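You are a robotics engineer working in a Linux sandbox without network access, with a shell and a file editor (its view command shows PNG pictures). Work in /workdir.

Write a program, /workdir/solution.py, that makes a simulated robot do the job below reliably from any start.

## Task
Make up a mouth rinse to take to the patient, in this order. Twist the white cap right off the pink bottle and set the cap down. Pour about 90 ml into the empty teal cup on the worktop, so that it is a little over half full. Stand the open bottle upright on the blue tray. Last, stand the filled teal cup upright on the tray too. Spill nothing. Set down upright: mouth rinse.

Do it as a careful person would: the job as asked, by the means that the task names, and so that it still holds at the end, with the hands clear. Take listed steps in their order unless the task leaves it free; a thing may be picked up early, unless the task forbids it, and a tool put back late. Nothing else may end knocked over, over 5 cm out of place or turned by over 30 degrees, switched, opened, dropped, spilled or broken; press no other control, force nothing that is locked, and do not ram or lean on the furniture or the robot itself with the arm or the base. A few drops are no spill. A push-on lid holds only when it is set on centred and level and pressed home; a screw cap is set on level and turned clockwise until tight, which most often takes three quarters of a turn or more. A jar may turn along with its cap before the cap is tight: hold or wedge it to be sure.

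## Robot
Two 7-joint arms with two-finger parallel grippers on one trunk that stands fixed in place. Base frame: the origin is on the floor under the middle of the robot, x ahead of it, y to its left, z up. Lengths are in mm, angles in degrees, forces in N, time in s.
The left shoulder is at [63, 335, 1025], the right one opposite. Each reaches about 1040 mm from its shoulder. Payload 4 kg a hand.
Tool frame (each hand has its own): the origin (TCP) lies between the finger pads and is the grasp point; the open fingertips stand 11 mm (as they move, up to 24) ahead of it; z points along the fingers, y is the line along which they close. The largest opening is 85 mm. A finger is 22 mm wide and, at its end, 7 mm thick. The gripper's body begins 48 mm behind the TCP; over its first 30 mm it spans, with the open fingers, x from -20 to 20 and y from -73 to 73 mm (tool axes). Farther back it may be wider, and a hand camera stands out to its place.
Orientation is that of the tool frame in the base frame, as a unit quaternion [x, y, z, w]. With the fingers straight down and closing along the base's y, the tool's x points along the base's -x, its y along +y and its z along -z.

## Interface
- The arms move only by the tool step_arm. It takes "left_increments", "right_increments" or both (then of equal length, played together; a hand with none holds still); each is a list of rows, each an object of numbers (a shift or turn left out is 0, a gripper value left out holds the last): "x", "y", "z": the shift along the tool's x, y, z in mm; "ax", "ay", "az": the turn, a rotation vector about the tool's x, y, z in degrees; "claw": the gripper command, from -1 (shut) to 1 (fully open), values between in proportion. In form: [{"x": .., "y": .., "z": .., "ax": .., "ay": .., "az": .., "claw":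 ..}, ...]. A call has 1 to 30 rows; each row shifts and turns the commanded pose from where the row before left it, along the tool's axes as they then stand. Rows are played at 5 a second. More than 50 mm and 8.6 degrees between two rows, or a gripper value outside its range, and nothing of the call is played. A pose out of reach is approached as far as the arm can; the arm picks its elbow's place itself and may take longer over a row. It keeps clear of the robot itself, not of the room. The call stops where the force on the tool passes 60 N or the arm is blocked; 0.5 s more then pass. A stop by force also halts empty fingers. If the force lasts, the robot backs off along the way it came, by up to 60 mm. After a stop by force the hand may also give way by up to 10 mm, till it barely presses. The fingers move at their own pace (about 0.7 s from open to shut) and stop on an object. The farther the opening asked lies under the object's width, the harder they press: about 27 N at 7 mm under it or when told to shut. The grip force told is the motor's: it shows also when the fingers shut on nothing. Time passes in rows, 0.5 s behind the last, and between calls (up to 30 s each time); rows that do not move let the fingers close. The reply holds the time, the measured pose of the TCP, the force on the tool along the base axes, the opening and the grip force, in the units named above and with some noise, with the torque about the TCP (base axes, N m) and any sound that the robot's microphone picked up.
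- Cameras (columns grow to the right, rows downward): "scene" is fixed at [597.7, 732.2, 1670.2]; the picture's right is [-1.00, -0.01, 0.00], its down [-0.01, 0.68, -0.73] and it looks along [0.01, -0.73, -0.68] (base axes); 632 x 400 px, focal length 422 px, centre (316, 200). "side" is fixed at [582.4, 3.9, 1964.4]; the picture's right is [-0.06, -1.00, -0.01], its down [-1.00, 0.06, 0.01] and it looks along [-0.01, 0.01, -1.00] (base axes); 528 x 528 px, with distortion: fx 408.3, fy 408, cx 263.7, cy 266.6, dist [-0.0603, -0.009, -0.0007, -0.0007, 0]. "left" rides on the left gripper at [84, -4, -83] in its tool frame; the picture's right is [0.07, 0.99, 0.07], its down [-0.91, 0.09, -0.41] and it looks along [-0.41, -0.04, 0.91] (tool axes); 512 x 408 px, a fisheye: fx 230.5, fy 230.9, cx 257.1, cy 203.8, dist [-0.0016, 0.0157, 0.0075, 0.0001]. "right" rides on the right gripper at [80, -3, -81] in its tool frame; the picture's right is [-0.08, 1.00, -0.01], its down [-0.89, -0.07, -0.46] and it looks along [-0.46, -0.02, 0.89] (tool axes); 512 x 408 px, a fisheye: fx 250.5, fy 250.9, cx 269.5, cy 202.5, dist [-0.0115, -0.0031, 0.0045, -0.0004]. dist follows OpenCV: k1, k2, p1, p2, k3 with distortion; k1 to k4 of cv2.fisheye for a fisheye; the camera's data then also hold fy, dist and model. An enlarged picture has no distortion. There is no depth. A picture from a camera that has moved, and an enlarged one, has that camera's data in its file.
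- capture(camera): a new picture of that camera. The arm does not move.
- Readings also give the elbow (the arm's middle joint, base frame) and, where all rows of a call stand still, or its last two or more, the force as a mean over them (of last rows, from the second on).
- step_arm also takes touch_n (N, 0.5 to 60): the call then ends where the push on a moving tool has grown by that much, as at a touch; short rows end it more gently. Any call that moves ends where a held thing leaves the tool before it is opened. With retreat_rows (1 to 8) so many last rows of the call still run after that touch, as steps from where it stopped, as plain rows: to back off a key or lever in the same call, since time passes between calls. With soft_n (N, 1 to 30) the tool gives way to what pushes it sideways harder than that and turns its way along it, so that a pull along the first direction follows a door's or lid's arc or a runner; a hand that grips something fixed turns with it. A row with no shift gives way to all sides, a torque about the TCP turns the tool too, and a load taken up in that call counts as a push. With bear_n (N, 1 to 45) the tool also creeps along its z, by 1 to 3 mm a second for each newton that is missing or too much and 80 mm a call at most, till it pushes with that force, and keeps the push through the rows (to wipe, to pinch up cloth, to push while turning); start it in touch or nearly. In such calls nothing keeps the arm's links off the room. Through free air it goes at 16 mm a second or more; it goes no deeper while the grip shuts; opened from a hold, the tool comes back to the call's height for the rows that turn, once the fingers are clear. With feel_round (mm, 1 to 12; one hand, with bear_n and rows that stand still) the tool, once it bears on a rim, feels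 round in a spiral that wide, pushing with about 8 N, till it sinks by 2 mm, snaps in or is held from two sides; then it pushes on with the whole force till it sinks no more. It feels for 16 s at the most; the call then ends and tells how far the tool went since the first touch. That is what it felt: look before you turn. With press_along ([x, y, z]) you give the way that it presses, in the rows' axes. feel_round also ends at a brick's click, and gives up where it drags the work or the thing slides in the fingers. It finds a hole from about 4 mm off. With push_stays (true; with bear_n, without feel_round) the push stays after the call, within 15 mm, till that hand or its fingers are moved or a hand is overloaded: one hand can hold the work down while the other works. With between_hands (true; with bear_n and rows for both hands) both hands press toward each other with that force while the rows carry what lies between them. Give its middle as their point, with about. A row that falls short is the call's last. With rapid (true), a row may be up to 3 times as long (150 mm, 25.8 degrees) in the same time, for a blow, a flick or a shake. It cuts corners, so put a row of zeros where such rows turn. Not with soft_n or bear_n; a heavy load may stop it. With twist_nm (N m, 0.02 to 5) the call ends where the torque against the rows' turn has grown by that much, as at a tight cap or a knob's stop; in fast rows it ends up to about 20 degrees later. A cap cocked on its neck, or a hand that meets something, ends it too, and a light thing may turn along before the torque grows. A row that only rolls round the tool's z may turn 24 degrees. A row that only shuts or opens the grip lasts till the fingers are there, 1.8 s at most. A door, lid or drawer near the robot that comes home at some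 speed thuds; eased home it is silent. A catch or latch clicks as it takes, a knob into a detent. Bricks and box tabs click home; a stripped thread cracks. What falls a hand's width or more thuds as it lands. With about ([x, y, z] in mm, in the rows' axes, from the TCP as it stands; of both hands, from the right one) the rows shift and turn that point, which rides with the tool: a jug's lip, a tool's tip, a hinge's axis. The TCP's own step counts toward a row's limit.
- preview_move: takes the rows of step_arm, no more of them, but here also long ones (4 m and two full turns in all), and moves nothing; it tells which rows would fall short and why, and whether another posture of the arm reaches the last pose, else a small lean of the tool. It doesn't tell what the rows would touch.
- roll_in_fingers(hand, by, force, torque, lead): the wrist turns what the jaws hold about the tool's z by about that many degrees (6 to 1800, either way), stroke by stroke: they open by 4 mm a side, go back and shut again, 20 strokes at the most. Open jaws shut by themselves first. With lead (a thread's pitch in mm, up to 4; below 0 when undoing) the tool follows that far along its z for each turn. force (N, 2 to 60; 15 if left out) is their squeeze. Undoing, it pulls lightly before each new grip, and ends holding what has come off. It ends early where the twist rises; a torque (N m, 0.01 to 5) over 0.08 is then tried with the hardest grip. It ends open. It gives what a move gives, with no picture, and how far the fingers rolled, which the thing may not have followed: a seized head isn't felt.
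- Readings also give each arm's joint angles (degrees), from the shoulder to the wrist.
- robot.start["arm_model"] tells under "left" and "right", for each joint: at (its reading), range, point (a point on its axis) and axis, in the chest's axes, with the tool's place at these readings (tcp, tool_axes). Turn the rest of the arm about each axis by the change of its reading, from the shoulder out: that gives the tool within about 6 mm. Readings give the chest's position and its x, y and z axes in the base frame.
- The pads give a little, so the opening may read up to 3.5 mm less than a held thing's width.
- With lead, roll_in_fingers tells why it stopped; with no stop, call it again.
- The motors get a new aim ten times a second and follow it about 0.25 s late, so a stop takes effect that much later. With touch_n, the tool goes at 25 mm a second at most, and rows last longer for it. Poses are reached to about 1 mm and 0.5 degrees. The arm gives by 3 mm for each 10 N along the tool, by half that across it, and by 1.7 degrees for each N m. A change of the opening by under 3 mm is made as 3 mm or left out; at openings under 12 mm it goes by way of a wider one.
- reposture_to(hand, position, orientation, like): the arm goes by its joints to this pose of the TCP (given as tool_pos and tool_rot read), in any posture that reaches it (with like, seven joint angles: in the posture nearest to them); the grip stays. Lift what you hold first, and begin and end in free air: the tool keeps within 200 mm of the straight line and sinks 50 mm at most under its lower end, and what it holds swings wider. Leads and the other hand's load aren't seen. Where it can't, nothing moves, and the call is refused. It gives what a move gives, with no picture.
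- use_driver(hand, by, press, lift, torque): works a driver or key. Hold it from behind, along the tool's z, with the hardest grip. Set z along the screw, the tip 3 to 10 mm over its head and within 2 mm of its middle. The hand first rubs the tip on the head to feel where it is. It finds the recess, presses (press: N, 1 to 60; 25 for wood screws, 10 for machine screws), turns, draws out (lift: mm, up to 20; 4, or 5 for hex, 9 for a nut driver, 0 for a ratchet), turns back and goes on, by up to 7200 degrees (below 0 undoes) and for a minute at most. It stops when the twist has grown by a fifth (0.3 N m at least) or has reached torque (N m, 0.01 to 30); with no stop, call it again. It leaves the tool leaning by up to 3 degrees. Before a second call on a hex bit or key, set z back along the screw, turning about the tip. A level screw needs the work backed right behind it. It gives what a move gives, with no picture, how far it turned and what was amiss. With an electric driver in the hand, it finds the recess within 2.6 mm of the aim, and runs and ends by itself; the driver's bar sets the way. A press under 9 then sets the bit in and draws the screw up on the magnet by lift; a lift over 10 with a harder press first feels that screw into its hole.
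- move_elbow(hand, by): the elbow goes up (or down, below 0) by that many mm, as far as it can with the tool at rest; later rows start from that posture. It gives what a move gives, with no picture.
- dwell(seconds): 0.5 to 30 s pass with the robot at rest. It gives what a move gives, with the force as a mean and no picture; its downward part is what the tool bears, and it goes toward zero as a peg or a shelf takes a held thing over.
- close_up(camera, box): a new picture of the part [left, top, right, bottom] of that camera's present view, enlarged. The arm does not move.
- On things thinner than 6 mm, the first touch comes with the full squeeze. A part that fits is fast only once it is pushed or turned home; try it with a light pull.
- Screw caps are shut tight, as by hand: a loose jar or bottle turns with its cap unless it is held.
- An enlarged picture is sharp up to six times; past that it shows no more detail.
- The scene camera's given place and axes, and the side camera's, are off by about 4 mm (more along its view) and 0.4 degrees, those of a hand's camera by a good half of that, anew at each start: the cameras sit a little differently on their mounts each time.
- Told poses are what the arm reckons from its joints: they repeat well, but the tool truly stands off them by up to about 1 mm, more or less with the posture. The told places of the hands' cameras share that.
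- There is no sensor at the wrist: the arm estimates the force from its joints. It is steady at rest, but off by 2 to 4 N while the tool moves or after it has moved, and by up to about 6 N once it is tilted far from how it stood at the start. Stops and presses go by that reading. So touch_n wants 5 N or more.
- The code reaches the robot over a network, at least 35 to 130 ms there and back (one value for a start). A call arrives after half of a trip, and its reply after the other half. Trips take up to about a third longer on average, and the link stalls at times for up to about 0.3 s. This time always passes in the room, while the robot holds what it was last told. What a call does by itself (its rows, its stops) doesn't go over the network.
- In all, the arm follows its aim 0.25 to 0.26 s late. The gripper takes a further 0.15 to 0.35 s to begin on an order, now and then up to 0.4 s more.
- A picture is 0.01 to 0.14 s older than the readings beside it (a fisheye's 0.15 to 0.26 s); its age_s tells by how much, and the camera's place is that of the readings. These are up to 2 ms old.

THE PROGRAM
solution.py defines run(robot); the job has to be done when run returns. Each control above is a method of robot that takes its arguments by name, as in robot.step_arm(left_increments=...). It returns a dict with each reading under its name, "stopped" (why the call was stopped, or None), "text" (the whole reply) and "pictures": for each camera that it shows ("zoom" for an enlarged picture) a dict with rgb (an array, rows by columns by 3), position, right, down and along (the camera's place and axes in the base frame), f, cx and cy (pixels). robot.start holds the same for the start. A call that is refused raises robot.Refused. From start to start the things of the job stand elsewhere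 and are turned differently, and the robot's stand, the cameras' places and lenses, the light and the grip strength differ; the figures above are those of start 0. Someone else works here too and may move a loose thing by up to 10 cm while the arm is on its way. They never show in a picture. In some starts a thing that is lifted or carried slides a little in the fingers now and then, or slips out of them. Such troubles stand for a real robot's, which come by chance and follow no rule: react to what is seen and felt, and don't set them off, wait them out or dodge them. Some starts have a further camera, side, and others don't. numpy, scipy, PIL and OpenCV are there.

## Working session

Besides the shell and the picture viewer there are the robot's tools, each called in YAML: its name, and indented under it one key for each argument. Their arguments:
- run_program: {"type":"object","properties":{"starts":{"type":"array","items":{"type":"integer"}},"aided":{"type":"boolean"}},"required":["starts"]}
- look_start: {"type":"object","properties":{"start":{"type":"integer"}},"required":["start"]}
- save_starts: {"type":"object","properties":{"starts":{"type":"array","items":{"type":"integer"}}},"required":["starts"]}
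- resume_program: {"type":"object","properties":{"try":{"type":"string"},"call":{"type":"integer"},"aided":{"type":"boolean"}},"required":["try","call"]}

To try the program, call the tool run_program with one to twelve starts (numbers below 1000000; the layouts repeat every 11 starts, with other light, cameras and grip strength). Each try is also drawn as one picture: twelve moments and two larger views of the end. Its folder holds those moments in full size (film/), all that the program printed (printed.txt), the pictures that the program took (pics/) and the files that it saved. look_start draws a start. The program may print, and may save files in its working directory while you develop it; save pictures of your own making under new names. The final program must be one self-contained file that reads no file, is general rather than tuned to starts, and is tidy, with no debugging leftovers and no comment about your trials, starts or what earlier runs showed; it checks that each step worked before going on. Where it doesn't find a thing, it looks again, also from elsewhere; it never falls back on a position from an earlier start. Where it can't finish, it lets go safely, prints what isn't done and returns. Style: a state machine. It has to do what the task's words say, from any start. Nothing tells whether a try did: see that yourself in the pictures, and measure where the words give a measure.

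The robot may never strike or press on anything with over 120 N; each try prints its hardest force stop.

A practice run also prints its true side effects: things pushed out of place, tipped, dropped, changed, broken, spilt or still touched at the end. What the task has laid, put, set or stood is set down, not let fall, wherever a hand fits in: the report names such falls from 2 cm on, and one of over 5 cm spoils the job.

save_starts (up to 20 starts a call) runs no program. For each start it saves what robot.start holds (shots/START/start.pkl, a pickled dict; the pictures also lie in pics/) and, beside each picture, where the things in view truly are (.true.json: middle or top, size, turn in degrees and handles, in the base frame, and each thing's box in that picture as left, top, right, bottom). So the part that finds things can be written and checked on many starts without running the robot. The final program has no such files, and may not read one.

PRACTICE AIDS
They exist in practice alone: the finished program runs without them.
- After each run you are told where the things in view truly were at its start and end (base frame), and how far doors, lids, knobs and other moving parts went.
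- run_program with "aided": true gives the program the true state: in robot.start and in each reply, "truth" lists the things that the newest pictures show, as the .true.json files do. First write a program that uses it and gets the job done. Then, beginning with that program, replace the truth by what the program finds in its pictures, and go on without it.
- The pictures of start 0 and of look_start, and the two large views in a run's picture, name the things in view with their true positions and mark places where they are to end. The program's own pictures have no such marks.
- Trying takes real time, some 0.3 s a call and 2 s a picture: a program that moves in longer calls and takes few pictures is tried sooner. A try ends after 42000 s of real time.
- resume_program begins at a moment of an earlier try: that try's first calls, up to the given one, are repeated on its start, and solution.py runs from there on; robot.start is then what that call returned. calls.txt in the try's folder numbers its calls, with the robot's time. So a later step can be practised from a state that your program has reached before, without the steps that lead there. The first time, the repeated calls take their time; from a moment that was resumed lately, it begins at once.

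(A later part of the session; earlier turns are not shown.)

```bash
cd /workdir && cat src/e_rig.py src/f_worker.py
```

```text
# ---------------------------------------------------------------- controls

class Rig:
    """The robot's controls, spoken to in poses of the base frame."""

    def __init__(self, robot):
        self.robot, self.readings = robot, dict(robot.start)
        self.arms = {hand: Arm(hand, robot.start) for hand in HANDS}
        self.first = {hand: self.pose(hand) for hand in HANDS}
        self.fixed = [camera for camera in robot.start["pictures"] if camera not in HANDS]

    def call(self, control, **arguments):
        try:
            reply = getattr(self.robot, control)(**arguments)
        except self.robot.Refused as refusal:
            raise Trouble(f"{control} was refused: {refusal}") from None
        self.readings.update(reply)
        for hand, arm in self.arms.items():
            arm.joints = np.array(self.readings[f"{hand}_joint angles"])
        return reply

    @property
    def time(self):
        return self.readings["time_s"]

    def pose(self, hand):
        return Pose(np.array(self.readings[f"{hand}_tool_pos"]),
                    Rotation.from_quat(self.readings[f"{hand}_tool_rot"]).as_matrix())

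    def width(self, hand):
        return self.readings[f"{hand}_width"]

    def body(self, hand):
        return self.arms[hand].body(self.arms[hand].joints)

    def rows(self, hand, rows, **options):
        """Play rows; returns why they were stopped, if they were."""
        for first in range(0, len(rows), 30):
            stopped = self.call("step_arm", **{f"{hand}_increments": rows[first:first + 30]}, **options)["stopped"]
            if stopped:
                return stopped
        return None

    def play(self, hand, poses, step=30, angle=7, settle=True, start=None, **options):
        """Go through the poses at so many mm and degrees a row; returns why it was stopped, if it was."""
        path, rows = [start or self.pose(hand)], []
        path += interpolate(path[0], poses, step, angle)
        for before, after in zip(path, path[1:]):
            change = compose(inverse(before), after)
            values = (*change.p, *Rotation.from_matrix(change.R).as_rotvec(degrees=True))
            rows.append(dict(zip(("x", "y", "z", "ax", "ay", "az"), map(float, values))))
        return self.rows(hand, rows + [{}] * settle, **options)

    def move(self, hand, poses, step=30, angle=7, **options):
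        stopped = self.play(hand, poses, step, angle, **options)
        if stopped:
            raise Trouble(f"the {hand} hand was stopped: {stopped}")
        if not near(self.pose(hand), poses[-1], 15, 5):
            self.play(hand, [self.pose(hand)], start=poses[-1])  # takes back the part of the order that is left
            raise Trouble(f"the {hand} hand fell short")

    def unwind(self, hand, pose, joints):
        """Roll the wrist back to a pose by the way round that it came from these joints."""
        now, arm = self.pose(hand), self.arms[hand]
        halfway = turn(arm.chain(arm.joints)[1][-1], (joints[-1] - arm.joints[-1]) / 2) @ now.R
        self.move(hand, [Pose(now.p, halfway), pose], 10, 8)

    def reposture(self, hand, pose, joints):
        reply = self.call("reposture_to", hand=hand, position=pose.p.tolist(), like=joints.tolist(),
                          orientation=Rotation.from_matrix(pose.R).as_quat().tolist())
        if reply["stopped"] or not near(self.pose(hand), pose, 15, 5):
            raise Trouble(f"the {hand} arm did not reach its posture")

    def grip(self, hand, width, wait=1):
        """Drive the fingers to an opening; returns the grip force."""
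        self.rows(hand, [{"claw": float(np.clip(2 * width / FULLY_OPEN - 1, -1, 1))}] + [{}] * wait)
        return self.readings[f"{hand}_grip_force"]

    def eye(self, camera):
        if camera in HANDS:
            return compose(self.pose(camera), Pose(CAMERA_PLACE, np.eye(3))).p
        return np.asarray(self.robot.start["pictures"][camera]["position"])

    def view(self, camera, picture):
        return View(camera, picture, self.pose(camera).R if camera in HANDS else np.eye(3), self.time)

    def capture(self, camera):
        return self.view(camera, self.call("capture", camera=camera)["pictures"][camera])

    def close_up(self, camera, point, radius):
        """An enlarged view round a point; None if that lies outside the camera's view."""
        whole = self.view(camera, self.robot.start["pictures"][camera])
        if camera in HANDS:
            point = compose(self.first[camera], compose(inverse(self.pose(camera)), Pose(point, np.eye(3)))).p
        if not whole.shows(point):
            return None
        half = whole.focal[0] * np.arctan2(radius, np.linalg.norm(point - whole.position))
        box = np.clip(whole.project(point) + [[-half], [half]], 0, whole.size).astype(int)
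        return self.view(camera, self.call("close_up", camera=camera, box=box.ravel().tolist())["pictures"]["zoom"])

# ---------------------------------------------------------------- skills

class Worker:
    """Looks for things, and takes, carries and sets them down."""

    def __init__(self, robot):
        self.rig, self.scene = Rig(robot), Scene()
        self.planner = Planner(self.scene, self.rig.arms)
        self.cameras = [*self.rig.fixed, *HANDS]
        self.hold = None
        self.aloft = False  # whether what is held is off the ground
        self.first_grip = None  # the grip as it was made
        self.sight_error = np.zeros(3)  # how far off the hand's camera showed the grip when it was made

    # -- looking

    def look(self, camera, point=None, radius=0.0):
        """A view corrected for the camera's mounting error, enlarged round the point unless that is close by."""
        if point is None or camera in HANDS and np.linalg.norm(point - self.rig.pose(camera).p) < 1.5 * radius:
            view = self.rig.capture(camera)
        else:
            view = self.rig.close_up(camera, point, radius)
        return view and self.corrected([view])[0]

    def outlooks(self):
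        """Views from over the worktop's front edge, one on each side of the things."""
        for hand in HANDS:
            visit = self.planner.outlook(hand)
            if visit:
                self.travel(hand, visit.poses[0], visit.joints)
                yield self.look(hand)

    def corrected(self, views):
        for view in views:
            view.correct(self.scene.bias.get(view.camera, np.zeros(6)))
        return views

    def spot(self, thing, camera, span):
        """(view, fit, place on the ground) if the camera shows the thing upright near its last place."""
        view = self.look(camera, thing.foot + thing.height / 2 * UP, max(thing.radius, thing.height / 2) + span)
        fit = view and thing.find(view, thing.foot, span)
        if not fit or fit.share < 0.42:
            return None
        ray = fit.foot + thing.middle * UP - view.position
        stretch = (thing.foot[2] + thing.middle - view.position[2]) / min(ray[2], -1)
        if abs(fit.foot[2] - thing.foot[2]) > 8 + 0.07 * abs(ray[2]):
            return None
        return view, fit, fit.foot + (stretch - 1) * ray * (ray[2] < -150)

    def locate(self, thing, cameras, span=130):
        """Measure the thing's place with these cameras, or with the others if they don't show it."""
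        found = [seen for camera in cameras if (seen := self.spot(thing, camera, span))]
        found = found or [seen for camera in self.cameras if (seen := self.spot(thing, camera, 2 * span))]
        if not found:
            raise Trouble(f"the {thing.name} is not to be seen standing upright")
        _, best, place = max(found, key=lambda seen: seen[1].share / np.linalg.norm(seen[2] - seen[0].position))
        thing.stay += flat_distance(place, thing.foot) > 5
        thing.R = best.R
        for view, fit, _ in found:
            self.scene.note(thing, view, fit)
        self.scene.adjust()

    def confirm(self, thing, cameras, place):
        self.locate(thing, cameras)
        if flat_distance(thing.foot, place) > 14:
            raise Trouble(f"the {thing.name} no longer stands where it stood")

    def glance(self):
        """Look over the things that are not in hand; True if one has been moved."""
        moved = False
        for thing in self.scene.things:
            if not self.hold or thing is not self.hold.thing:
                seen = next(filter(None, (self.spot(thing, camera, 130) for camera in self.cameras)), None)
                if seen and flat_distance(seen[2], thing.foot) > 12:
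                    before = thing.foot
                    self.locate(thing, self.cameras)
                    moved |= flat_distance(before, thing.foot) > 10
        return moved

    # -- moving an empty hand

    def travel(self, hand, pose, joints):
        """Go through free air to a pose, in the given posture."""
        arm = self.rig.arms[hand]
        if np.abs(arm.joints - joints).max() > 5:
            stops = self.planner.swing(hand, arm.joints, joints, self.rig.body(OTHER[hand]))
            if stops is None:
                raise Trouble(f"the {hand} arm has no free way")
            for stop in stops:
                self.rig.reposture(hand, arm.pose(stop), stop)
            self.rig.reposture(hand, pose, joints)
        self.rig.move(hand, [pose])

    def withdraw(self, hand):
        """Open, back off and rise over the things."""
        pose = self.rig.pose(hand)
        if self.rig.width(hand) < FULLY_OPEN - 5:
            self.rig.grip(hand, FULLY_OPEN, 2)
        if self.scene.inward is not None and pose.p[2] < self.scene.top + HOVER - 20:
            self.rig.play(hand, self.planner.way_out(hand, pose, self.rig.body(OTHER[hand])), 22)

    def park(self, hand):
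        if not near(self.rig.pose(hand), self.planner.rest[hand], 15, 5):
            self.withdraw(hand)
            self.travel(hand, self.planner.rest[hand], self.planner.rest_joints[hand])

    def park_both(self):
        """The hand that is farther out on its own side makes way first, if it can."""
        first, second = sorted(HANDS, key=lambda hand: -SIDE[hand] * self.rig.pose(hand).p[1])
        with suppress(Trouble):
            self.park(first)
        self.park(second)
        self.park(first)

    # -- holding

    def seen_grip(self, hand, thing, grip):
        """The grip as the hand's own camera shows it; None if the thing is not between the fingers."""
        tool = self.rig.pose(hand)
        fit = thing.fit(self.look(hand), *compose(tool, inverse(grip)))
        seen = compose(inverse(Pose(fit.foot, fit.R)), tool)
        if fit.share < 0.4 or abs(seen.p[1]) > 10:
            return None
        return Pose((seen.p + self.sight_error) * (1, 0, 1), seen.R)

    def seen_lean(self):
        """The grip with the lean between the pads that a camera from the side shows, if there is any."""
        hand, thing, grip = self.hold
        tool = self.rig.pose(hand)
        foot, R = compose(tool, inverse(grip))
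        sideways = {camera: abs(unit(tool.p - self.rig.eye(camera)) @ tool.R[:, 1]) for camera in self.cameras}
        for camera in sorted((camera for camera in self.cameras if sideways[camera] > 0.4), key=sideways.get, reverse=True):
            view = self.look(camera, tool.p, thing.height)
            fit = view and thing.fit(view, foot, R, axes=tool.R[:, 1])
            if fit and fit.share > 0.6:
                leaning = Pose(grip.p, fit.R.T @ tool.R)
                return grip if near(leaning, grip, 1, 3) else leaning
        return grip

    def clamp(self, hand, grip):
        """Shut the fingers on the bottle."""
        bottle = self.scene.bottle
        if self.rig.grip(hand, 0, 2) < 10 or abs(self.rig.width(hand) - 2 * bottle.radius) > 8:
            raise Trouble("the fingers did not close on the bottle")
        self.hold = Hold(hand, bottle, grip)

    def cradle(self, hand, grip):
        """Lift the thin cup without squeezing it: the fingers close round its narrow part and rise into its taper.

        A cup that sinks deep between them hangs askew; it is taken again from farther round, then more narrowly.
        """
        rig, cup = self.rig, self.scene.cup
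        width = 2 * cup.scale * np.interp((grip.p[2] + PAD_TOP) / cup.scale, CUP_OUTLINE[:, 1], CUP_OUTLINE[:, 0])
        for opening, sink in ((width, CRADLE_SINK), (width, CRADLE_SINK), (width - FINGER_STEP, CRADLE_RISE - 5)):
            low = rig.pose(hand)
            rig.grip(hand, opening, 2)
            rig.play(hand, [shifted(low, CRADLE_RISE * UP)], 3)
            seen = self.seen_grip(hand, cup, shifted(grip, 0.45 * CRADLE_RISE * UP))
            if seen and np.abs(seen.p - grip.p).sum() < sink:
                self.hold, self.first_grip, self.aloft = Hold(hand, cup, seen), seen, True
                cup.foot, cup.R = compose(rig.pose(hand), inverse(seen))
                return
            rig.play(hand, [low], 3)
            rig.grip(hand, FULLY_OPEN, 2)
            seen = self.seen_grip(hand, cup, grip)
            if not seen:
                break
            place = compose(low, inverse(Pose(np.array([*seen.p[:2], grip.p[2]]), grip.R)))
            ways = [compose(Pose(place.p, turn(UP, angle) @ place.R), grip) for angle in (17, -17, 0)]
            rig.move(hand, [max(ways, key=lambda way: min(self.planner.room(hand, way, [cup]), 10))], 6, 4)
        raise Trouble("the cup does not rise with the fingers")

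    def take(self, thing, leg):
        rig, hand = self.rig, leg.hand

        def way():
            return self.planner.way_in(compose(Pose(thing.foot, leg.start.R), leg.grip))

        self.park(OTHER[hand])
        rig.grip(hand, FULLY_OPEN)
        self.travel(hand, way()[0], leg.joints)
        self.confirm(thing, [hand], leg.start.p)
        rig.move(hand, way()[1:2], 25)
        self.confirm(thing, [hand], leg.start.p)
        rig.move(hand, way()[1:], 14)
        self.sight_error = np.zeros(3)
        seen = self.seen_grip(hand, thing, leg.grip)
        if not seen or not near(seen, leg.grip, 12, 15):
            raise Trouble(f"the {thing.name} is not between the fingers")
        self.first_grip, self.sight_error, thing.R = leg.grip, leg.grip.p - seen.p, leg.start.R
        (self.cradle if thing is self.scene.cup else self.clamp)(hand, leg.grip)

    def check_hold(self):
        """Make sure that the thing is still held, and allow for any sliding in the fingers."""
        hand, thing, grip = self.hold
        clamped = thing is self.scene.bottle
        seen = self.seen_grip(hand, thing, self.seen_lean() if clamped else grip)
        if not seen or clamped and not self.grips_something(hand):
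            raise Trouble(f"the {thing.name} has slipped")
        if not near(seen, grip, 2, 1):
            self.hold = Hold(hand, thing, seen)
            thing.foot, thing.R = compose(self.rig.pose(hand), inverse(seen))

    def grips_something(self, hand):
        return self.rig.width(hand) > 8 and self.rig.readings[f"{hand}_grip_force"] > 1

    def bear(self, poses, step=18, angle=4):
        """Take the held thing through poses of its own."""
        hand, thing, grip = self.hold
        self.aloft = True
        thing.stay += 1
        try:
            self.rig.move(hand, [compose(pose, grip) for pose in poses], step, angle)
        finally:
            thing.foot, thing.R = compose(self.rig.pose(hand), inverse(grip))

    def feel_down(self, hand, pose, beyond, force):
        """Lower the hand to a pose and so far beyond it, till it touches."""
        for _ in range(3):
            before = self.rig.pose(hand).p[2]
            touched = self.rig.play(hand, [shifted(pose, -beyond * UP)], 2.5, settle=False, touch_n=force)
            height = self.rig.pose(hand).p[2]
            if not touched or height < pose.p[2] + 2 or height > before - 2:
                break
        return bool(touched)

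    def lower(self):
        """Stand the held thing on what is under it."""
        hand, thing, grip = self.hold
        place = self.scene.grounded(thing)
        self.bear([Pose(np.minimum(thing.foot, place.p + 12 * UP), place.R)], 8)
        if thing is self.scene.cup:
            self.rig.play(hand, [shifted(compose(place, grip), (grips(thing)[0].p - grip.p) * UP)], 3)
        elif not self.feel_down(hand, compose(place, grip), 12, 7):
            raise Trouble("nothing was felt under the bottle")
        thing.foot, self.aloft = place.p, False

    def release(self):
        """Let go, draw back and see that the thing stands."""
        hand, thing, _ = self.hold
        self.rig.grip(hand, FULLY_OPEN, 2)
        self.hold, self.aloft = None, False
        thing.foot, thing.R = self.scene.grounded(thing)
        self.withdraw(hand)
        self.locate(thing, [hand])

    def mend_grip(self):
        """If the bottle has slid far, stand it down for a moment and grip it afresh."""
        rig, (hand, thing, grip) = self.rig, self.hold
        if near(grip, self.first_grip, 9, 5):
            return
        if thing is self.scene.cup:
            raise Trouble("the cup has slid in the fingers")
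        place = self.scene.grounded(thing)
        fresh, landed = compose(place, self.first_grip), thing.foot[2] < place.p[2] + 5
        if ((landed or self.scene.tray.outside(place.p) > 0 and self.planner.can_stand(thing))
                and self.planner.room(hand, fresh, [thing]) > 0 and self.planner.strain(hand, thing, fresh) < 15):
            self.lower()
            rig.grip(hand, FULLY_OPEN, 2)
            rig.move(hand, [fresh], 6, 3)
            thing.R = place.R
            self.clamp(hand, self.first_grip)

    def bring(self, thing, pose):
        """Get the held thing to a pose, lifting it again whenever it is seen to have sunk in the fingers."""
        for _ in range(6):
            self.bear([pose], 18 if flat_distance(thing.foot, pose.p) > 15 else 8)
            self.check_hold()
            self.mend_grip()
            if thing.foot[2] > pose.p[2] - 4:
                return
        raise Trouble(f"the {thing.name} does not stay up")

    def carry(self, thing, leg):
        """Take the thing, unless it is in hand, and bring it over the leg's goal."""
        if not self.hold:
            self.take(thing, leg)
        if leg.route:
            lifted = shifted(leg.route[0], (thing.foot - leg.start.p) * (1, 1, 0))
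            for pose in self.planner.checkpoints(thing, [lifted, *leg.route[1:]]):
                self.bring(thing, pose)
            if self.glance():
                raise Trouble("something has been moved meanwhile")

    def put(self, thing, leg):
        self.carry(thing, leg)
        if self.aloft:
            self.lower()
        self.release()

    def way_to(self, thing, goals):
        """The last leg to one of the goals, after any change of grip or hand that it needs; None if there is none."""
        planner = self.planner
        self.glance()
        leg = planner.leg(thing, goals, self.hold)
        if leg or not planner.reaches(thing, goals):
            return leg
        if self.hold and not self.aloft and planner.leg(thing, goals):
            self.release()
        else:
            relay = planner.relay(thing, lambda: planner.leg(thing, goals), self.hold)
            if not relay:
                return None
            self.put(thing, relay)
        return planner.leg(thing, goals)
```

```bash
cd /workdir && cat src/g_job.py; cat dev.py fake.py
```

```text
# ---------------------------------------------------------------- the job

State = Enum("State", "SURVEY STAND_BOTTLE UNCAP LAY_CAP FETCH_CAP OFFER MOVE_CUP POUR "
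                      "BOTTLE_TO_TRAY CUP_TO_TRAY INSPECT DONE")
RETRY_FROM = {State.UNCAP: State.STAND_BOTTLE, State.LAY_CAP: State.FETCH_CAP,
              State.FETCH_CAP: State.STAND_BOTTLE, State.POUR: State.OFFER}
ATTEMPTS = 6
FLOW_LAG = 0.48  # s for which the stream runs on
TOP_UP, DOSE_SLACK = 6.0, 12.0  # the shortfall that is topped up; how far off the dose may end


class Job(Worker):
    """The state machine: each state has a method of its name, which returns the next state."""

    def __init__(self, robot):
        super().__init__(robot)
        self.cap_hand = None  # the hand that has the cap
        self.cap_off = self.cap_laid = False
        self.poured = 0.0

    def run(self):
        state, visits = State.SURVEY, Counter()
        while state is not State.DONE and visits[state] < ATTEMPTS:
            visits[state] += 1
            try:
                state = getattr(self, state.name.lower())()
            except Trouble as trouble:
                print(f"{state.name}: {trouble}")
                self.let_go()
                state = RETRY_FROM.get(state, state)
        self.let_go()
        undone = self.undone()
        print("Not done: " + "; ".join(undone) if undone else f"Done, with {self.poured:.0f} ml in the cup.")

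    def undone(self):
        checks = {"twisting the cap off": self.cap_off,
                  "setting the cap down": self.cap_laid,
                  f"pouring {DOSE:.0f} ml (the cup holds {self.poured:.0f})": abs(self.poured - DOSE) < DOSE_SLACK,
                  "standing the bottle on the tray": self.on_tray(self.scene.bottle),
                  "standing the cup on the tray": self.on_tray(self.scene.cup)}
        return [step for step, done in checks.items() if not done]

    def on_tray(self, thing):
        return thing.foot is not None and self.scene.tray.outside(thing.foot) < -thing.radius

    def let_go(self):
        """Set down whatever is held and clear the hands, as far as that can be done."""
        for step in (self.free_cap_hand, self.free_holding_hand, self.park_both):
            try:
                step()
            except Trouble as trouble:
                print(f"Letting go: {trouble}")

    def free_cap_hand(self):
        if self.cap_hand:
            self.lay_cap()

    def free_holding_hand(self):
        if not self.hold:
            return
        hand, thing, _ = self.hold
        try:
            if self.aloft:
                self.check_hold()
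                self.bear([self.planner.refuge(thing)], 10)
                self.lower()
        finally:
            if self.aloft:
                drop = thing.foot[2] - self.scene.level(thing.foot)
                self.feel_down(hand, shifted(self.rig.pose(hand), -drop * UP), 6, 7)
            with suppress(Trouble):
                self.park(OTHER[hand])
            self.release()

    # -- states

    def survey(self):
        """Find the three things, the worktop and whatever else stands on it."""
        scene, planner = self.scene, self.planner
        self.park_both()
        views = [self.look(camera) for camera in self.cameras]
        for azimuth in (35, -35):
            if scene.rough(views):
                break
            for hand in HANDS:
                visit = planner.visit(hand, [Pose(planner.rest[hand].p, aim(azimuth, 52))])
                if visit:
                    self.travel(hand, visit.poses[0], visit.joints)
                    views.append(self.look(hand))
        else:
            if not scene.rough(views):
                raise Trouble("bottle, cup and tray are not all to be seen")
        for thing in scene.things:
            self.locate(thing, self.cameras, 60)
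        scene.find_edges(self.corrected(views))
        scene.find_clutter([*views, *self.outlooks()])
        return State.STAND_BOTTLE

    def stand_bottle(self):
        """Hold the bottle standing where the other hand reaches its cap."""
        if self.cap_off:
            return State.OFFER
        leg = self.way_to(self.scene.bottle, self.planner.stations)
        if not leg:
            raise Trouble("there is no way to get both hands to the bottle")
        self.carry(self.scene.bottle, leg)
        if self.aloft:
            self.lower()
        return State.UNCAP

    def uncap(self):
        """Twist the cap till it lifts off."""
        rig, hand = self.rig, OTHER[self.hold.hand]
        visit = self.planner.uncapping(hand, rig.body(self.hold.hand))
        if not visit:
            raise Trouble("the cap is out of reach")
        before, above, on = visit.poses
        self.travel(hand, before, visit.joints)
        rig.move(hand, [above], 20)
        for _ in range(3):
            self.pinch_cap(hand, on)
            if rig.width(hand) < self.scene.bottle.scale * (MOUTH_RADIUS + CAP_RADIUS) - 1:
                self.cap_off = True
                return State.FETCH_CAP
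            rig.call("roll_in_fingers", hand=hand, by=-720, force=30, torque=2.5, lead=-3)
            rig.grip(hand, 0)
            rig.grip(hand, rig.width(hand) - CAP_SQUEEZE)
            lifted = Pose(above.p, rig.pose(hand).R)
            if rig.play(hand, [lifted], 4, touch_n=12) or not self.grips_something(hand):
                rig.grip(hand, CAP_OPENING)
                rig.move(hand, [lifted], 8)
            else:
                self.cap_hand = hand
            rig.unwind(hand, above, visit.joints)
            if self.cap_hand:
                return State.LAY_CAP
        raise Trouble("the cap does not come off")

    def pinch_cap(self, hand, pose):
        self.rig.grip(hand, CAP_OPENING)
        self.rig.move(hand, [pose], 8)
        self.rig.grip(hand, 0)
        if not self.grips_something(hand):
            raise Trouble("the fingers found no cap")

    def lay_cap(self):
        """Set the cap down on a bare part of the worktop."""
        rig, hand = self.rig, self.cap_hand
        try:
            way = self.planner.cap_way(hand, rig.arms[hand].joints, rig.pose(hand), rig.body(OTHER[hand]))
            if not way:
                raise Trouble("there is no place for the cap")
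            high, down = way
            rig.move(hand, [high, shifted(down, 14 * UP)], 25)
            if not self.grips_something(hand) or not self.feel_down(hand, down, 14, 6):
                raise Trouble("the cap did not get to the worktop")
            rig.grip(hand, CAP_OPENING, 2)
        finally:
            self.cap_hand = hand if self.grips_something(hand) else None
        self.scene.cap, self.cap_off, self.cap_laid = down.p, True, True
        rig.move(hand, [high], 25)
        self.park(hand)
        return State.OFFER

    def fetch_cap(self):
        """Find the cap that got away and pick it up again."""
        scene, planner = self.scene, self.planner
        if self.cap_laid:
            return State.OFFER
        self.let_go()
        views = itertools.chain(map(self.look, HANDS), self.outlooks())
        places = (scene.find_cap(view, scene.bottle.foot, 500) for view in views)
        place = next((place for place in places if place is not None), None)
        visit = place is not None and planner.fetching(place)
        if not visit:
            raise Trouble("the cap is not to be seen within reach")
        self.travel(visit.hand, visit.poses[0], visit.joints)
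        self.rig.move(visit.hand, visit.poses[1:2], 25)
        scene.cap = scene.find_cap(self.look(visit.hand), place, 70)
        if scene.cap is None:
            raise Trouble("the cap does not show from above")
        self.cap_off, on = True, planner.over(visit.hand, scene.cap + CAP_HEIGHT * UP)
        self.rig.move(visit.hand, [shifted(on, CAP_HOVER * UP)], 20)
        self.pinch_cap(visit.hand, shifted(on, 4 * UP))
        self.cap_hand, scene.cap = visit.hand, None
        self.rig.move(visit.hand, [shifted(on, CAP_HOVER * UP)], 8)
        return State.LAY_CAP

    def offer(self):
        """Bring the open bottle beside the cup."""
        leg = self.way_to(self.scene.bottle, self.planner.pourings)
        if not leg:
            return State.MOVE_CUP
        self.carry(self.scene.bottle, leg)
        return State.POUR

    def move_cup(self):
        """Stand the cup where there is room to pour into it."""
        self.let_go()
        leg = self.planner.relay(self.scene.cup, lambda: self.planner.reaches(self.scene.bottle, self.planner.pourings))
        if not leg:
            raise Trouble("there is no room to pour")
        self.put(self.scene.cup, leg)
        return State.OFFER

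    def pour(self):
        """One hand tilts the bottle while the other one's camera watches the level."""
        rig, cup = self.rig, self.scene.cup
        hand, bottle, _ = self.hold
        watcher, place, azimuth = OTHER[hand], cup.foot, azimuth_of(bottle.R[:, 0])
        side = np.sign((cup.foot - bottle.foot) @ heading(azimuth - 90))

        def tilted(tilts):
            return list(map(Pose, *self.planner.tilted(azimuth, side, np.array(tilts, float), self.hold.grip)[0]))

        path = [compose(pose, self.hold.grip) for pose in tilted(TILTS)]
        trail = self.planner.follow(hand, rig.arms[hand].joints, path, [bottle])
        visit = trail and self.planner.watch(hand, self.hold.grip, path, trail)
        if not visit:
            raise Trouble("the pour can't be watched from here")
        self.travel(watcher, visit.poses[0], visit.joints)
        self.confirm(cup, [watcher], place)
        rig.move(watcher, visit.poses[1:], 25)
        self.confirm(cup, self.cameras, place)
        self.check_hold()
        approach = TILTS[TILTS <= TILT_OVER_CUP]
        try:
            self.bear(tilted(approach), 12, 3)
            self.check_hold()
            self.fill(watcher, tilted)
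        finally:
            self.bear(tilted([0, *TILTS[TILTS < self.tilt()]][::-1]), 14, 4)
        if self.poured < DOSE - DOSE_SLACK:
            raise Trouble("too little has been poured")
        self.park(watcher)
        return State.BOTTLE_TO_TRAY

    def tilt(self):
        upright = compose(self.rig.pose(self.hold.hand), inverse(self.hold.grip)).R[2, 2]
        return float(np.degrees(np.arccos(min(upright, 1))))

    def fill(self, watcher, tilted):
        """Pour, let the liquid settle, and top it up if it falls short."""
        cup = self.scene.cup

        def picture():
            return self.look(watcher, cup.foot + 0.7 * cup.height * UP, 62)

        view = picture()
        fit = view and cup.fit(view, cup.foot, cup.R)
        if not fit or fit.share < 0.5 or flat_distance(fit.foot, cup.foot) > 10:
            raise Trouble("the cup does not show under the bottle")
        gauge, tilt = Gauge(cup, view, fit.foot), TILT_OVER_CUP
        self.poured = gauge.read(view)
        for _ in range(4):
            if self.poured > DOSE - TOP_UP:
                break
            tilt = self.stream(lambda: gauge.read(picture()), tilted, tilt)
            self.rig.call("dwell", seconds=4)
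            self.poured = gauge.read(picture())

    def stream(self, volume, tilted, tilt):
        """Tilt on, keeping a steady stream, and tip back when what is on its way makes up the dose."""
        times, volumes, step = [self.rig.time], [self.poured], 1.5

        def tip(*tilts):
            hand, _, grip = self.hold
            self.rig.move(hand, [compose(pose, grip) for pose in tilted(tilts)], 25, 6, settle=False)

        while tilt < TILTS[-1]:
            tilt += step
            tip(tilt)
            times.append(self.rig.time)
            volumes.append(volume())
            if volumes[-1] < max(volumes[0] + 2, 12):
                if len(times) % 3 == 0:
                    self.check_hold()
                continue
            shown = [(t - times[-1], v) for t, v in zip(times[-3:], volumes[-3:]) if v > 0]
            flow, now = np.polyfit(*zip(*shown), 1) if len(shown) > 1 else (volumes[-1] / 2, volumes[-1])
            wait = (DOSE - now) / np.clip(flow, FLOW / 2, MOST_FLOW) - FLOW_LAG
            if wait < times[-1] - times[-2]:
                time.sleep(max(wait, 0))
                break
            step = np.clip(0.8 + 0.08 * (FLOW - flow), 0.2, 1.5)
        tip(tilt - 5, tilt - 10, tilt - 14)
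        return tilt - 14

    def bottle_to_tray(self):
        self.to_tray(self.scene.bottle, self.planner.bottle_places)
        return State.CUP_TO_TRAY

    def cup_to_tray(self):
        self.to_tray(self.scene.cup, self.planner.cup_places)
        return State.INSPECT

    def to_tray(self, thing, goals):
        if self.hold or not self.on_tray(thing):
            leg = self.way_to(thing, goals)
            if not leg:
                raise Trouble(f"there is no way to bring the {thing.name} to the tray")
            self.put(thing, leg)
        if not self.on_tray(thing):
            raise Trouble(f"the {thing.name} does not stand on the tray")

    def inspect(self):
        """With the hands clear, see that bottle and cup stand upright on the tray."""
        self.park_both()
        for thing in (self.scene.bottle, self.scene.cup):
            self.locate(thing, ["scene"])
        return State.DONE if self.on_tray(self.scene.bottle) and self.on_tray(self.scene.cup) else State.BOTTLE_TO_TRAY


def run(robot):
    Job(robot).run()


# ================= DEV TAIL =================
import pickle, functools, traceback
_J={}; _REC=[]
def _f(x):
    if isinstance(x,Pose): return '(%.0f,%.0f,%.0f|%.0f)'%(*x.p,azimuth_of(x.R[:,0]))
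    return str(x)
def _log(*a): print('[%5.1f #%d]'%(_J['j'].rig.time,_J.get('n',0)),*a,file=open('log.txt','a'))
def _truth(thing):
    n={'tray':'instrument tray','bottle':'mouth rinse bottle','cup':'rinse cup'}[thing.name]
    c=[t for t in _J.get('truth',{}).values() if t['name']==n]
    return min(c,key=lambda t:flat_distance(t['centre'],thing.foot)+1e3*(t['n']<_J['n']-4)) if c else None
def _wrap(cls,name,after=None,before=None):
    f=getattr(cls,name)
    @functools.wraps(f)
    def g(self,*a,**k):
        if before: before(self,*a,**k)
        r=f(self,*a,**k)
        if after: after(self,r,*a,**k)
        return r
    setattr(cls,name,g)
def _strip(r): return {**r,'pictures':{c:{k:v for k,v in p.items() if k!='rgb'} for c,p in r.get('pictures',{}).items()}}
def _call(self,r,control,**k):
    _J['n']=_J.get('n',0)+1
    _REC.append((control,k,{**_strip(r),'dev':_J.get('dev')}))
    for i,t in enumerate(r.get('truth') or []): _J.setdefault('truth',{})[t['name'],sum(u['name']==t['name'] for u in r['truth'][:i])]=dict(t,n=_J['n'])
    if r.get('stopped') and 'as much as was asked' not in r['stopped']: _log('STOP',control,r['stopped'])
    if control=='roll_in_fingers': _log('roll',r['text'].split('\n')[-3:],[r[h+'_ft_force'] for h in HANDS])
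    for l in r['text'].split('\n'):
        if 'sound' in l or 'heard' in l: _log('SOUND',l)
_wrap(Rig,'call',_call)
for _s in State:
    if _s is not State.DONE: _wrap(Job,_s.name.lower(),before=lambda self,n=_s.name.lower():(_J.update(state=n),_log('==',n)))
def _located(self,r,thing,cameras,span=0):
    t=_truth(thing); s=''
    if t: s='err %s foot %.1f top %.1f tilt %s'%((thing.foot-t['centre'])[:2].round(1),thing.foot[2]-t['foot_top_z'][0],thing.foot[2]+(BOTTLE_HEIGHT*thing.scale if thing.name=='bottle' else thing.height)-t['foot_top_z'][1],t.get('tilt'))
    _log(' loc',thing.name,thing.foot.round(1),'s%.3f'%thing.scale,_J.pop('sh',''),s)
_wrap(Worker,'locate',_located,lambda *a,**k:_J.pop('sh',0))
def _spot(self,r,thing,camera,span): _J['sh']=_J.get('sh','')+'%s:%s '%(camera[:2],'%.2f'%r[1].share if r else '-')
_wrap(Worker,'spot',_spot)
_wrap(Worker,'carry',before=lambda self,thing,leg:_log(' leg',thing.name,leg.hand,'h%d'%leg.grip.p[2],*map(_f,leg.route),'>',_f(leg.goal.pose)))
def _gs(g): return 'None' if g is None else '%s p%.1f'%(g.p.round(1),np.degrees(np.arcsin(-g.R[2,2])))
def _fit(self,r,view,foot,R,axes=()):
    _J['fit']=r
    if len(axes) and self.name!='tray': _J['lean']=_J.get('lean','')+'%s:%.1f/%.2f '%(view.camera[:2],Rotation.from_matrix(r.R@R.T).as_rotvec(degrees=True)@axes,r.share)
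_wrap(Thing,'fit',_fit)
def _seen(self,r,hand,thing,grip):
    t=_truth(thing); p=compose(self.rig.pose(hand),inverse(grip)); s=''
    if t: s='believed-true %s z %.1f tilt %s'%((p.p+p.R[:,2]*thing.height/2-t['centre'])[:2].round(1),p.p[2]-t['foot_top_z'][0],t.get('tilt'))
    _log('  seen',_gs(r),'sh%.2f'%_J['fit'].share,'had',_gs(grip),'w',self.rig.width(hand),self.rig.readings[hand+'_grip_force'],_J.pop('lean',''),s)
_wrap(Worker,'seen_grip',_seen)
_wrap(Worker,'feel_down',lambda self,r,hand,pose,*a:_log('  touch',r,'dz %.1f'%(self.rig.pose(hand).p[2]-pose.p[2]),self.rig.readings[hand+'_ft_force']))
_wrap(Gauge,'read',lambda self,r,v:_J.setdefault('pour',[]).append((round(_J['j'].tilt(),1),round(r))))
def _filled(self,*a):
    p=_J.pop('pour'); i=next((i for i,x in enumerate(p) if x[1]),0); _log(' pour',' '.join('%s:%s'%x for x in p[max(i-1,0):]))
_wrap(Job,'fill',_filled)
def _cap(self,r):
    _J['dev']=True; lid=[t for t in _J.get('truth',{}).values() if t['name']=='lid']
    _log(' cap',self.scene.cap.round(),lid and lid[0]['centre'],[self.scene.find_cap(self.look(c),self.scene.bottle.foot,500) for c in self.cameras if not self.hold or c!=self.hold.hand]); _J['dev']=False
_wrap(Job,'lay_cap',_cap)
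def run(robot):
    _J.clear(); _REC.clear(); _J['j']=Job(robot); t0=time.process_time()
    try: _J['j'].run()
    except Exception: print(traceback.format_exc())
    _log('end cpu %.0f'%(time.process_time()-t0))
    pickle.dump((robot.start,_REC),open('replies.pkl','wb'))


# fakes moves of things (the belief is shifted, the thing stays) and a slip of the cup
def _shift(job,thing,d):
    sc=job.scene
    sc.sightings=[s._replace(origin=s.origin+d) if s.thing is thing and s.stay==thing.stay else s for s in sc.sightings]
    thing.foot=thing.foot+d
def _pick(job,thing):
    sc=job.scene; rng=_J['rng']
    for _ in range(200):
        d=rng.uniform(55,100)*heading(rng.uniform(0,360)); p=thing.foot+d
        if thing is sc.tray:
            with supposing(thing,p):
                if sc.inside_edges(p)>110 and min(sc.tray.outside(t.foot) for t in (sc.cup,sc.bottle))>45: return d
        elif sc.inside_edges(p)>50 and sc.tray.outside(p)>45 and sc.clearance(np.array([[*(p+60*UP),0]]),[thing])>50: return d
    return np.zeros(3)
def _way(self,thing,goals):
    _J.setdefault('rng',np.random.default_rng(int(self.rig.time*10)))
    st=_J['state']; sc=self.scene
    victim={'stand_bottle':sc.bottle,'offer':sc.cup,'bottle_to_tray':sc.tray,'cup_to_tray':sc.cup}[st]
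    if st not in _J.setdefault('faked',set()):
        _J['faked'].add(st); d=_pick(self,victim); _shift(self,victim,d); _J['blind']=True; _log('FAKE',victim.name,'really moved by',(-d).round())
_wrap(Worker,'way_to',before=_way)
_glance=Worker.glance
Worker.glance=lambda self:False if _J.pop('blind',0) else _glance(self)
```

```bash
cd /workdir && cat src/c_arm.py src/d_plan.py | head -330
```

```text
# ---------------------------------------------------------------- arms

# Spheres (x, y, z, radius) round one half of the open hand, in its tool frame.
HALF_HAND = np.array([(0, 46, 2, 11), (0, 50, -18, 13), (0, 55, -40, 19), (0, 52, -62, 22), (0, 30, -80, 24),
                      (80, 0, -101, 26), (55, 28, -155, 27), (-50, 11, -91, 8), (-50, 11, -114, 8),
                      (0, 0, -125, 40), (0, 0, -165, 42), (0, 0, -210, 45), (0, 0, -260, 48), (0, 0, -312, 52)], float)
HAND = np.unique(np.vstack([HALF_HAND, HALF_HAND * (1, -1, 1, 1)]), axis=0)


class Arm:
    """The kinematics of one arm, and the room that it takes."""

    def __init__(self, hand, readings):
        model, chest = readings["arm_model"][hand], np.array(readings["chest axes"])
        self.at = self.joints = np.array(model["at"])
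        self.low, self.high = (np.array(model["range"]) + (3, -3)).T
        self.points = np.array(readings["chest position"]) + np.array([*model["point"], model["tcp"]]) @ chest
        self.axes = unit(np.array(model["axis"]) @ chest)
        self.tool = (np.array(model["tool_axes"]) @ chest).T
        self.shoulder = self.points[1]
        self.upper, self.fore, self.hand = np.linalg.norm(np.diff(self.points[1::2], axis=0), axis=1)

    def chain(self, joints):
        """The joints' points followed by the TCP, the joints' axes, and the tool's axes."""
        turns = Rotation.from_rotvec(self.axes * np.radians(joints - self.at)[:, None]).as_matrix()
        frames = np.array(list(itertools.accumulate(turns, np.matmul)))
        links = np.einsum("nij,nj->ni", frames, self.points[1:] - self.points[:-1])
        points = np.cumsum(np.vstack([self.points[0], links]), axis=0)
        return points, np.einsum("nij,nj->ni", frames, self.axes), frames[-1] @ self.tool

    def pose(self, joints):
        points, _, R = self.chain(joints)
        return Pose(points[-1], R)

    def solve(self, pose, joints, free=1.0, rounds=8):
        """The joints that the least motion takes to the pose, as the controller finds them; else None."""
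        for _ in range(rounds):
            points, axes, R = self.chain(joints)
            miss = np.concatenate([(pose.p - points[-1]) / 300, Rotation.from_matrix(pose.R @ R.T).as_rotvec()])
            if np.linalg.norm(miss) < 2e-3:
                return joints
            slope = np.vstack([np.cross(axes, points[-1] - points[:-1]).T / 300, axes.T]) * free
            step = slope.T @ np.linalg.solve(slope @ slope.T + 1e-3 * np.eye(6), miss)
            joints = np.clip(joints + np.degrees(step) * min(1, 0.35 / np.abs(step).max()), self.low, self.high)
        return None

    def postures(self, pose):
        """Joints that reach the pose: first with the elbow up, then with it swung aside."""
        wrist = pose.p - self.hand * pose.R[:, 2]
        swing = azimuth_of(wrist - self.shoulder) - azimuth_of(self.points[5] - self.shoulder)
        for swivel in (0, 25, -25, 55, -55):
            found = []
            for bend in (-60, 60):
                seed = np.array([self.at[0] + self.axes[0, 2] * swing, 35, swivel, 90, 0, bend, 0])
                found.append(self.solve(pose, seed, np.arange(7) != 2, 30))
            found = [joints for joints in found if joints is not None and np.abs(joints[4::2]).max() < 125]
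            if found:
                yield min(found, key=lambda joints: np.abs(joints[4::2]).sum())

    def spheres(self, pose, elbow):
        """Spheres round hand and arm; works on stacks of poses."""
        wrist, elbow = (pose.p - self.hand * pose.R[..., 2])[..., None, :], elbow[..., None, :]
        parts = np.linspace(0.2, 1, 5)[:, None]
        links = np.concatenate([wrist + parts * (elbow - wrist), elbow + parts * (self.shoulder - elbow)], axis=-2)
        return np.concatenate([placed(HAND, pose), np.insert(links, 3, 55, axis=-1)], axis=-2)

    def body(self, joints):
        points, _, R = self.chain(joints)
        return self.spheres(Pose(points[-1], R), points[3])

    def sketch(self, pose):
        """The spheres with the elbow up, and by how much the poses lie within reach."""
        wrist = pose.p - self.hand * pose.R[..., 2]
        span = np.linalg.norm(wrist - self.shoulder, axis=-1, keepdims=True)
        out, part = (wrist - self.shoulder) / span, (span ** 2 + self.upper ** 2 - self.fore ** 2) / (2 * span)
        rise = np.sqrt(np.maximum(self.upper ** 2 - part ** 2, 0))
        elbow = self.shoulder + part * out + rise * unit(UP - out * out[..., 2:])
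        bend = np.degrees(np.arccos(np.clip((unit(wrist - elbow) * pose.R[..., 2]).sum(axis=-1), -1, 1)))
        ease = np.min([span[..., 0] - 260, 1.5 * (self.upper + self.fore - 6 - span[..., 0]), 3 * (113 - bend),
                       flat_distance(wrist, UP) - 170], axis=0)
        return self.spheres(pose, elbow), ease

# ---------------------------------------------------------------- planning

# A grip is the tool's pose in the frame of the thing, whose x points the way the hand comes.
# (height over the foot, pitch, how far the thing's axis lies ahead of the TCP).
GRIPS = {"bottle": [(80, 10, 0), (108, 25, 0)], "cup": [(28, 28, 10)]}
PAD_TOP = 9.0  # how far over the TCP the pads meet the cup
CRADLE_RISE, CRADLE_SINK = 37.0, 24.0  # how far the fingers rise to lift the cup; how far it may sink between them
WORKING_GRIP = 100.0  # the highest grip on the bottle that will do for uncapping and pouring
AZIMUTHS = np.arange(-110.0, 111, 10)
LIFTS = {14: 0, 29: 6, 120: 70}  # heights at which a thing may be carried, and what each costs
CHECK_SPACING, RIM_SPACING = 130.0, 28.0  # how far a thing is carried between two looks at it; at the tray's rim
HOVER, BACK_OFF = 300.0, 80.0
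ENOUGH, AMPLE = 3.0, 35.0
LIFTING_REACH, SETTING_STRAIN = 745.0, 55.0  # how far out the hand's weight may be to lift the bottle; more to set it down
TILTS = np.array([0, 12, 25, 38, 50, 56, 62, 68, 73, 78, 83, 88, 94, 100, 108.0])
TILT_OVER_CUP = 50.0
LIP_SHORT = 13.0  # how far short of the cup's middle the lip stays
CAP_GRIP, CAP_HOVER = 8.0, 32.0  # the TCP's height over the cap's top, and how far it starts above that
CAP_OPENING, CAP_SQUEEZE = 2 * CAP_RADIUS + 24, 6.5  # the opening round the cap; how far under its width to carry it
CAMERA_PLACE, CAMERA_DIP = np.array([82.0, 0, -82]), 25.0
LOOKOUTS = ((230, 58), (300, 56), (380, 52), (470, 47), (560, 43))  # distances and dips for looking into the cup

# Where a carried thing may end, the tool's poses from there on, and a test of what has to follow.
Goal = namedtuple("Goal", "score pose tail sequel")
Leg = namedtuple("Leg", "hand grip start joints route goal")
Visit = namedtuple("Visit", "hand joints poses")
Hold = namedtuple("Hold", "hand thing grip")


def grips(thing):
    return [Pose(np.array([-ahead, 0, height * thing.scale]), aim(0, pitch))
            for height, pitch, ahead in GRIPS[thing.name]]


def skin(thing, step=30, sides=10):
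    """Points on the surface of the bottle or the cup, as spheres without size in its own frame."""
    outline = np.vstack([BOTTLE_OUTLINE, NECK_OUTLINE]) if thing.name == "bottle" else CUP_OUTLINE
    heights = np.linspace(0, outline[-1, 1], int(outline[-1, 1] / step) + 2)
    radii = np.interp(np.maximum(heights, 6), outline[:, 1], outline[:, 0])
    points = [r * heading(a + 90) + z * UP for r, z in zip(radii, heights) for a in np.arange(sides) * 360 / sides]
    return np.insert(thing.scale * np.array(points), 3, 0, axis=1)


def best_few(scores, poses, count, apart=(55, 25)):
    """Indices of the best poses of a stack, leaving out those much like a better one."""
    scores, found = scores.copy(), []
    while len(found) < count and scores.size and np.isfinite(scores.max()):
        found.append(np.unravel_index(np.argmax(scores), scores.shape))
        alike = poses.R[..., 0] @ poses.R[found[-1]][:, 0] > np.cos(np.radians(apart[1]))
        scores[alike & (flat_distance(poses.p, poses.p[found[-1]]) < apart[0])] = -np.inf
    return found


@contextmanager
def supposing(thing, foot):
    """Plan as if the thing stood elsewhere."""
    true_foot, thing.foot = thing.foot, foot
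    try:
        yield
    finally:
        thing.foot = true_foot


class Planner:
    """Chooses hands, places and paths. Whichever hand has no part in a step waits at its rest pose."""

    def __init__(self, scene, arms):
        self.scene, self.arms = scene, arms
        self.rest = {hand: Pose(np.array([400, 400 * SIDE[hand], 1240.0]), aim(-15 * SIDE[hand], 52)) for hand in HANDS}
        self.rest_joints = {hand: next(arms[hand].postures(self.rest[hand])) for hand in HANDS}
        self.resting = {hand: arms[hand].body(self.rest_joints[hand]) for hand in HANDS}

    # -- tests

    def room(self, hand, pose, ignore=(), other=None):
        """A quick measure, up to AMPLE, of how freely the arm stands at a stack of tool poses."""
        spheres, ease = self.arms[hand].sketch(pose)
        other = self.resting[OTHER[hand]] if other is None else other
        return np.min([self.scene.clearance(spheres, ignore), spacing(spheres, other) - 10, ease,
                       np.full(ease.shape, AMPLE)], axis=0)

    def strain(self, hand, thing, pose):
        """How far a stack of tool poses lies beyond the reach at which the shoulder still lifts the thing."""
        arm = self.arms[hand]
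        lever = flat_distance(pose.p - 2 / 3 * arm.hand * pose.R[..., 2], arm.shoulder)
        return np.maximum(lever - LIFTING_REACH, 0) * (thing is self.scene.bottle)

    def gap(self, hand, joints, ignore, other):
        """What the arm has to spare against the other arm and the room."""
        body = self.arms[hand].body(joints)
        other = self.resting[OTHER[hand]] if other is None else other
        return min(spacing(body, other) - 5, np.inf if self.scene.inward is None else self.scene.clearance(body, ignore))

    def follow(self, hand, joints, poses, ignore=(), other=None):
        """The joints at each of the poses when the tool goes through them in straight lines; None if it can't."""
        arm, trail = self.arms[hand], []
        for pose in poses:
            for step in interpolate(arm.pose(joints), [pose], 35, 9):
                reached = arm.solve(step, joints)
                if reached is None or np.abs(reached - joints).max() > 35 or self.gap(hand, reached, ignore, other) <= 0:
                    return None
                joints = reached
            trail.append(joints)
        return trail

    def swing(self, hand, joints, goal, other):
        """Postures to pass on the way by the joints from one posture to another; None if no way is free.

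        An arm that starts with nothing to spare may go as long as it gains room.
        """
        raised = [np.array([0, -back, 0, 0, 0, 0, 0]) + (joints + goal) / 2 for back in (15, 30)]
        rest = self.rest_joints[hand]
        for stops in ([], raised[:1], raised[1:], [rest], [np.array([goal[0], *rest[1:]])], [np.array([joints[0], *rest[1:]])]):
            way = [joints, *stops, goal]
            passed = [joints, *(between for a, b in zip(way, way[1:]) for between in np.linspace(a, b, 16)[1:])]
            gaps = (self.gap(hand, between, (), other) for between in passed)
            if all(after > min(before, 0) for before, after in itertools.pairwise(gaps)):
                return stops
        return None

    def visit(self, hand, poses, ignore=(), other=None):
        """A posture at the first pose from which the hand can go through the others."""
        for joints in self.arms[hand].postures(poses[0]):
            if self.follow(hand, joints, poses, ignore, other):
                return Visit(hand, joints, poses)
        return None

    # -- taking, carrying and setting down

    def hover(self, pose):
        return Pose(np.maximum(pose.p, (-np.inf, -np.inf, self.scene.top + HOVER)), pose.R)

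    def way_in(self, grasp):
        """Above, just before and at a grasp; the hand leaves the same way."""
        before = shifted(grasp, 8 * UP - BACK_OFF * grasp.R[..., 2])
        return [self.hover(before), before, grasp]

    def way_out(self, hand, pose, other):
        """From wherever the empty hand is to over the things."""
        around = [thing for thing in (self.scene.bottle, self.scene.cup) if flat_distance(thing.foot, pose.p) < 65]
        hover, before, _ = self.way_in(pose)
        inward = 100 * unit((self.arms[hand].shoulder - pose.p) * (1, 1, 0))
        ways = [[before, hover], [before, shifted(hover, inward)], [self.hover(pose)]]
        for way in ways if around else ways[::-1]:
            if self.follow(hand, self.arms[hand].joints, way, around, other):
                return way
        return ways[0]

    def outlook(self, hand):
        """A visit over the front edge from which the camera sees what stands beyond the things on its side."""
        scene = self.scene
        along = SIDE[hand] * np.cross(UP, scene.inward)
        wanted = max(thing.foot @ along + thing.radius for thing in scene.things) + 30
        wanted = min(max(wanted, self.rest[hand].p @ along + 150), wanted + 400)
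        for offset in wanted - np.arange(0, 500, 40):
            pose = Pose((scene.front + 20) * scene.inward + offset * along + (scene.top + HOVER + 50) * UP,
                        aim(azimuth_of(scene.inward) - 15 * SIDE[hand], 48))
            visit = self.room(hand, pose) > 25 and self.visit(hand, [pose])
            if visit:
                return visit
        return None

    def stands(self, hand, thing, grip, feet):
        """Scores and poses for taking or leaving the thing at these places, from all sides."""
        poses = standing(np.reshape(feet, (-1, 1, 3)), AZIMUTHS)
        hover, before, grasp = self.way_in(compose(poses, grip))
        between = Pose((before.p + grasp.p) / 2, grasp.R)
        room = np.min([self.room(hand, pose, [thing]) for pose in (hover, before, between, grasp)], axis=0)
        outward = unit((poses.p - self.arms[hand].shoulder) * (1, 1, 0))
        askew = np.degrees(np.arccos(np.clip((outward * poses.R[..., 0]).sum(axis=-1), -1, 1)))
        return np.where(room > ENOUGH, room - 0.15 * askew - 0.3 * self.strain(hand, thing, grasp), -np.inf), poses

    def set_downs(self, hand, thing, grip, feet, merit, sequel=None):
        scores, poses = self.stands(hand, thing, grip, feet)
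        scores += (merit - 0.04 * flat_distance(feet, thing.foot))[:, None]
        scores[self.strain(hand, thing, compose(poses, grip)) > SETTING_STRAIN] = -np.inf
        chosen = [(scores[i], Pose(poses.p[i], poses.R[i])) for i in best_few(scores, poses, 8)]
        return [Goal(score, pose, self.way_in(compose(pose, grip))[::-1], sequel) for score, pose in chosen]

    def route(self, hand, thing, grip, start, end):
        """A cost and the thing's poses on a low way from start to end, straight or round one corner.

        What stands too far out to be lifted is drawn nearer as it rises.
        """
        scene, load = self.scene, skin(thing, 45, 8)
        first = azimuth_of(start.R[:, 0])
        swing = (azimuth_of(end.R[:, 0]) - first + 180) % 360 - 180
        if flat_distance(start.p, end.p) < 5 and abs(swing) < 2:
            return 0.0, []
        nearer = unit((self.arms[hand].shoulder - start.p) * (1, 1, 0))
        start = shifted(start, self.strain(hand, thing, compose(start, grip)) * nearer)
        corners = np.vstack([(start.p + end.p) / 2, MAP[::11, ::11].reshape(-1, 3)])
        detours = flat_distance(corners, start.p) + flat_distance(corners, end.p) - flat_distance(start.p, end.p)
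        keep = (detours < 450) & ((scene.inside_edges(corners) > 30) | (detours < 1))
        corners, detours = corners[keep], detours[keep]
        halfway = first + swing / 2 + np.array([0, -30, 30])[:, None]
        parts = np.linspace(0, 1, 11)[:, None, None]
        least, best = np.inf, None
        for (lift, risk), straight in itertools.product(LIFTS.items(), (True, False)):
            count = 1 if straight else len(corners)
            if least < risk + (0 if straight else 8):
                continue
            feet = np.vstack([start.p, end.p, corners[:count]]) * (1, 1, 0) + (scene.top + lift) * UP
            room = 22.0
            for foot, azimuth in zip(feet, (first, first + swing)):
                poses = standing(foot + parts[..., None] * (feet[2:] - foot), azimuth + parts * (halfway - azimuth))
                gaps = np.minimum(self.room(hand, compose(poses, grip), [thing]),
                                  scene.clearance(placed(load, poses), [thing]))
                room = np.minimum(room, gaps[1:].min(axis=0))
            costs = np.where(room > ENOUGH, risk + 1.5 * (22 - room) + 0.06 * detours[:count] + [[0], [4], [4]], np.inf)
            costs += self.strain(hand, thing, compose(standing(feet[2:], halfway), grip))
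            if costs.min() < least:
                i, j = np.unravel_index(np.argmin(costs), costs.shape)
                corner = [standing(feet[2 + j], halfway[i, 0])] if i or j else []
                least, best = costs.min(), [Pose(feet[0], start.R), *corner, Pose(feet[1], end.R)]
        return least, best

    def checkpoints(self, thing, route):
        """Where on a route to look at the thing: often at the rim, where a slipped bottle would shove the tray."""
        points = route[:1]
        for end in interpolate(route[0], route[1:], CHECK_SPACING, 90):
            for pose, after in itertools.pairwise(interpolate(points[-1], [end], RIM_SPACING, 90)):
                if thing is self.scene.bottle and min(abs(self.scene.tray.outside(p) + 4) for p in (pose.p, after.p)) < thing.radius + 4:
                    points.append(pose)
            points.append(end)
        return points

    def viable(self, hand, thing, goal):
        """Whether the hand can do its part at a goal, and what has to follow there can follow."""
        for joints in self.arms[hand].postures(goal.tail[0]):
            trail = self.follow(hand, joints, goal.tail, [thing])
            if trail:
                return goal.sequel is None or bool(goal.sequel(goal, trail))
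        return False

    def leg(self, thing, goals, hold=None):
        """How one hand brings the thing to one of goals(hand, grip), with the hold that it has, if any."""
        options = []
        for hand, grip in [(hold.hand, hold.grip)] if hold else itertools.product(HANDS, grips(thing)):
            if hold:
                starts = [(0, standing(thing.foot, azimuth_of(thing.R[:, 0])))]
            else:
                scores, poses = self.stands(hand, thing, grip, thing.foot)
                starts = [(scores[i] - 0.7 * grip.p[2], Pose(poses.p[i], poses.R[i]))
                          for i in best_few(scores, poses, 3, (1, 5))]
            for goal, (score, start) in itertools.product(goals(hand, grip) if starts else [], starts):
                twist = np.degrees(Rotation.from_matrix(start.R.T @ goal.pose.R).magnitude())
```

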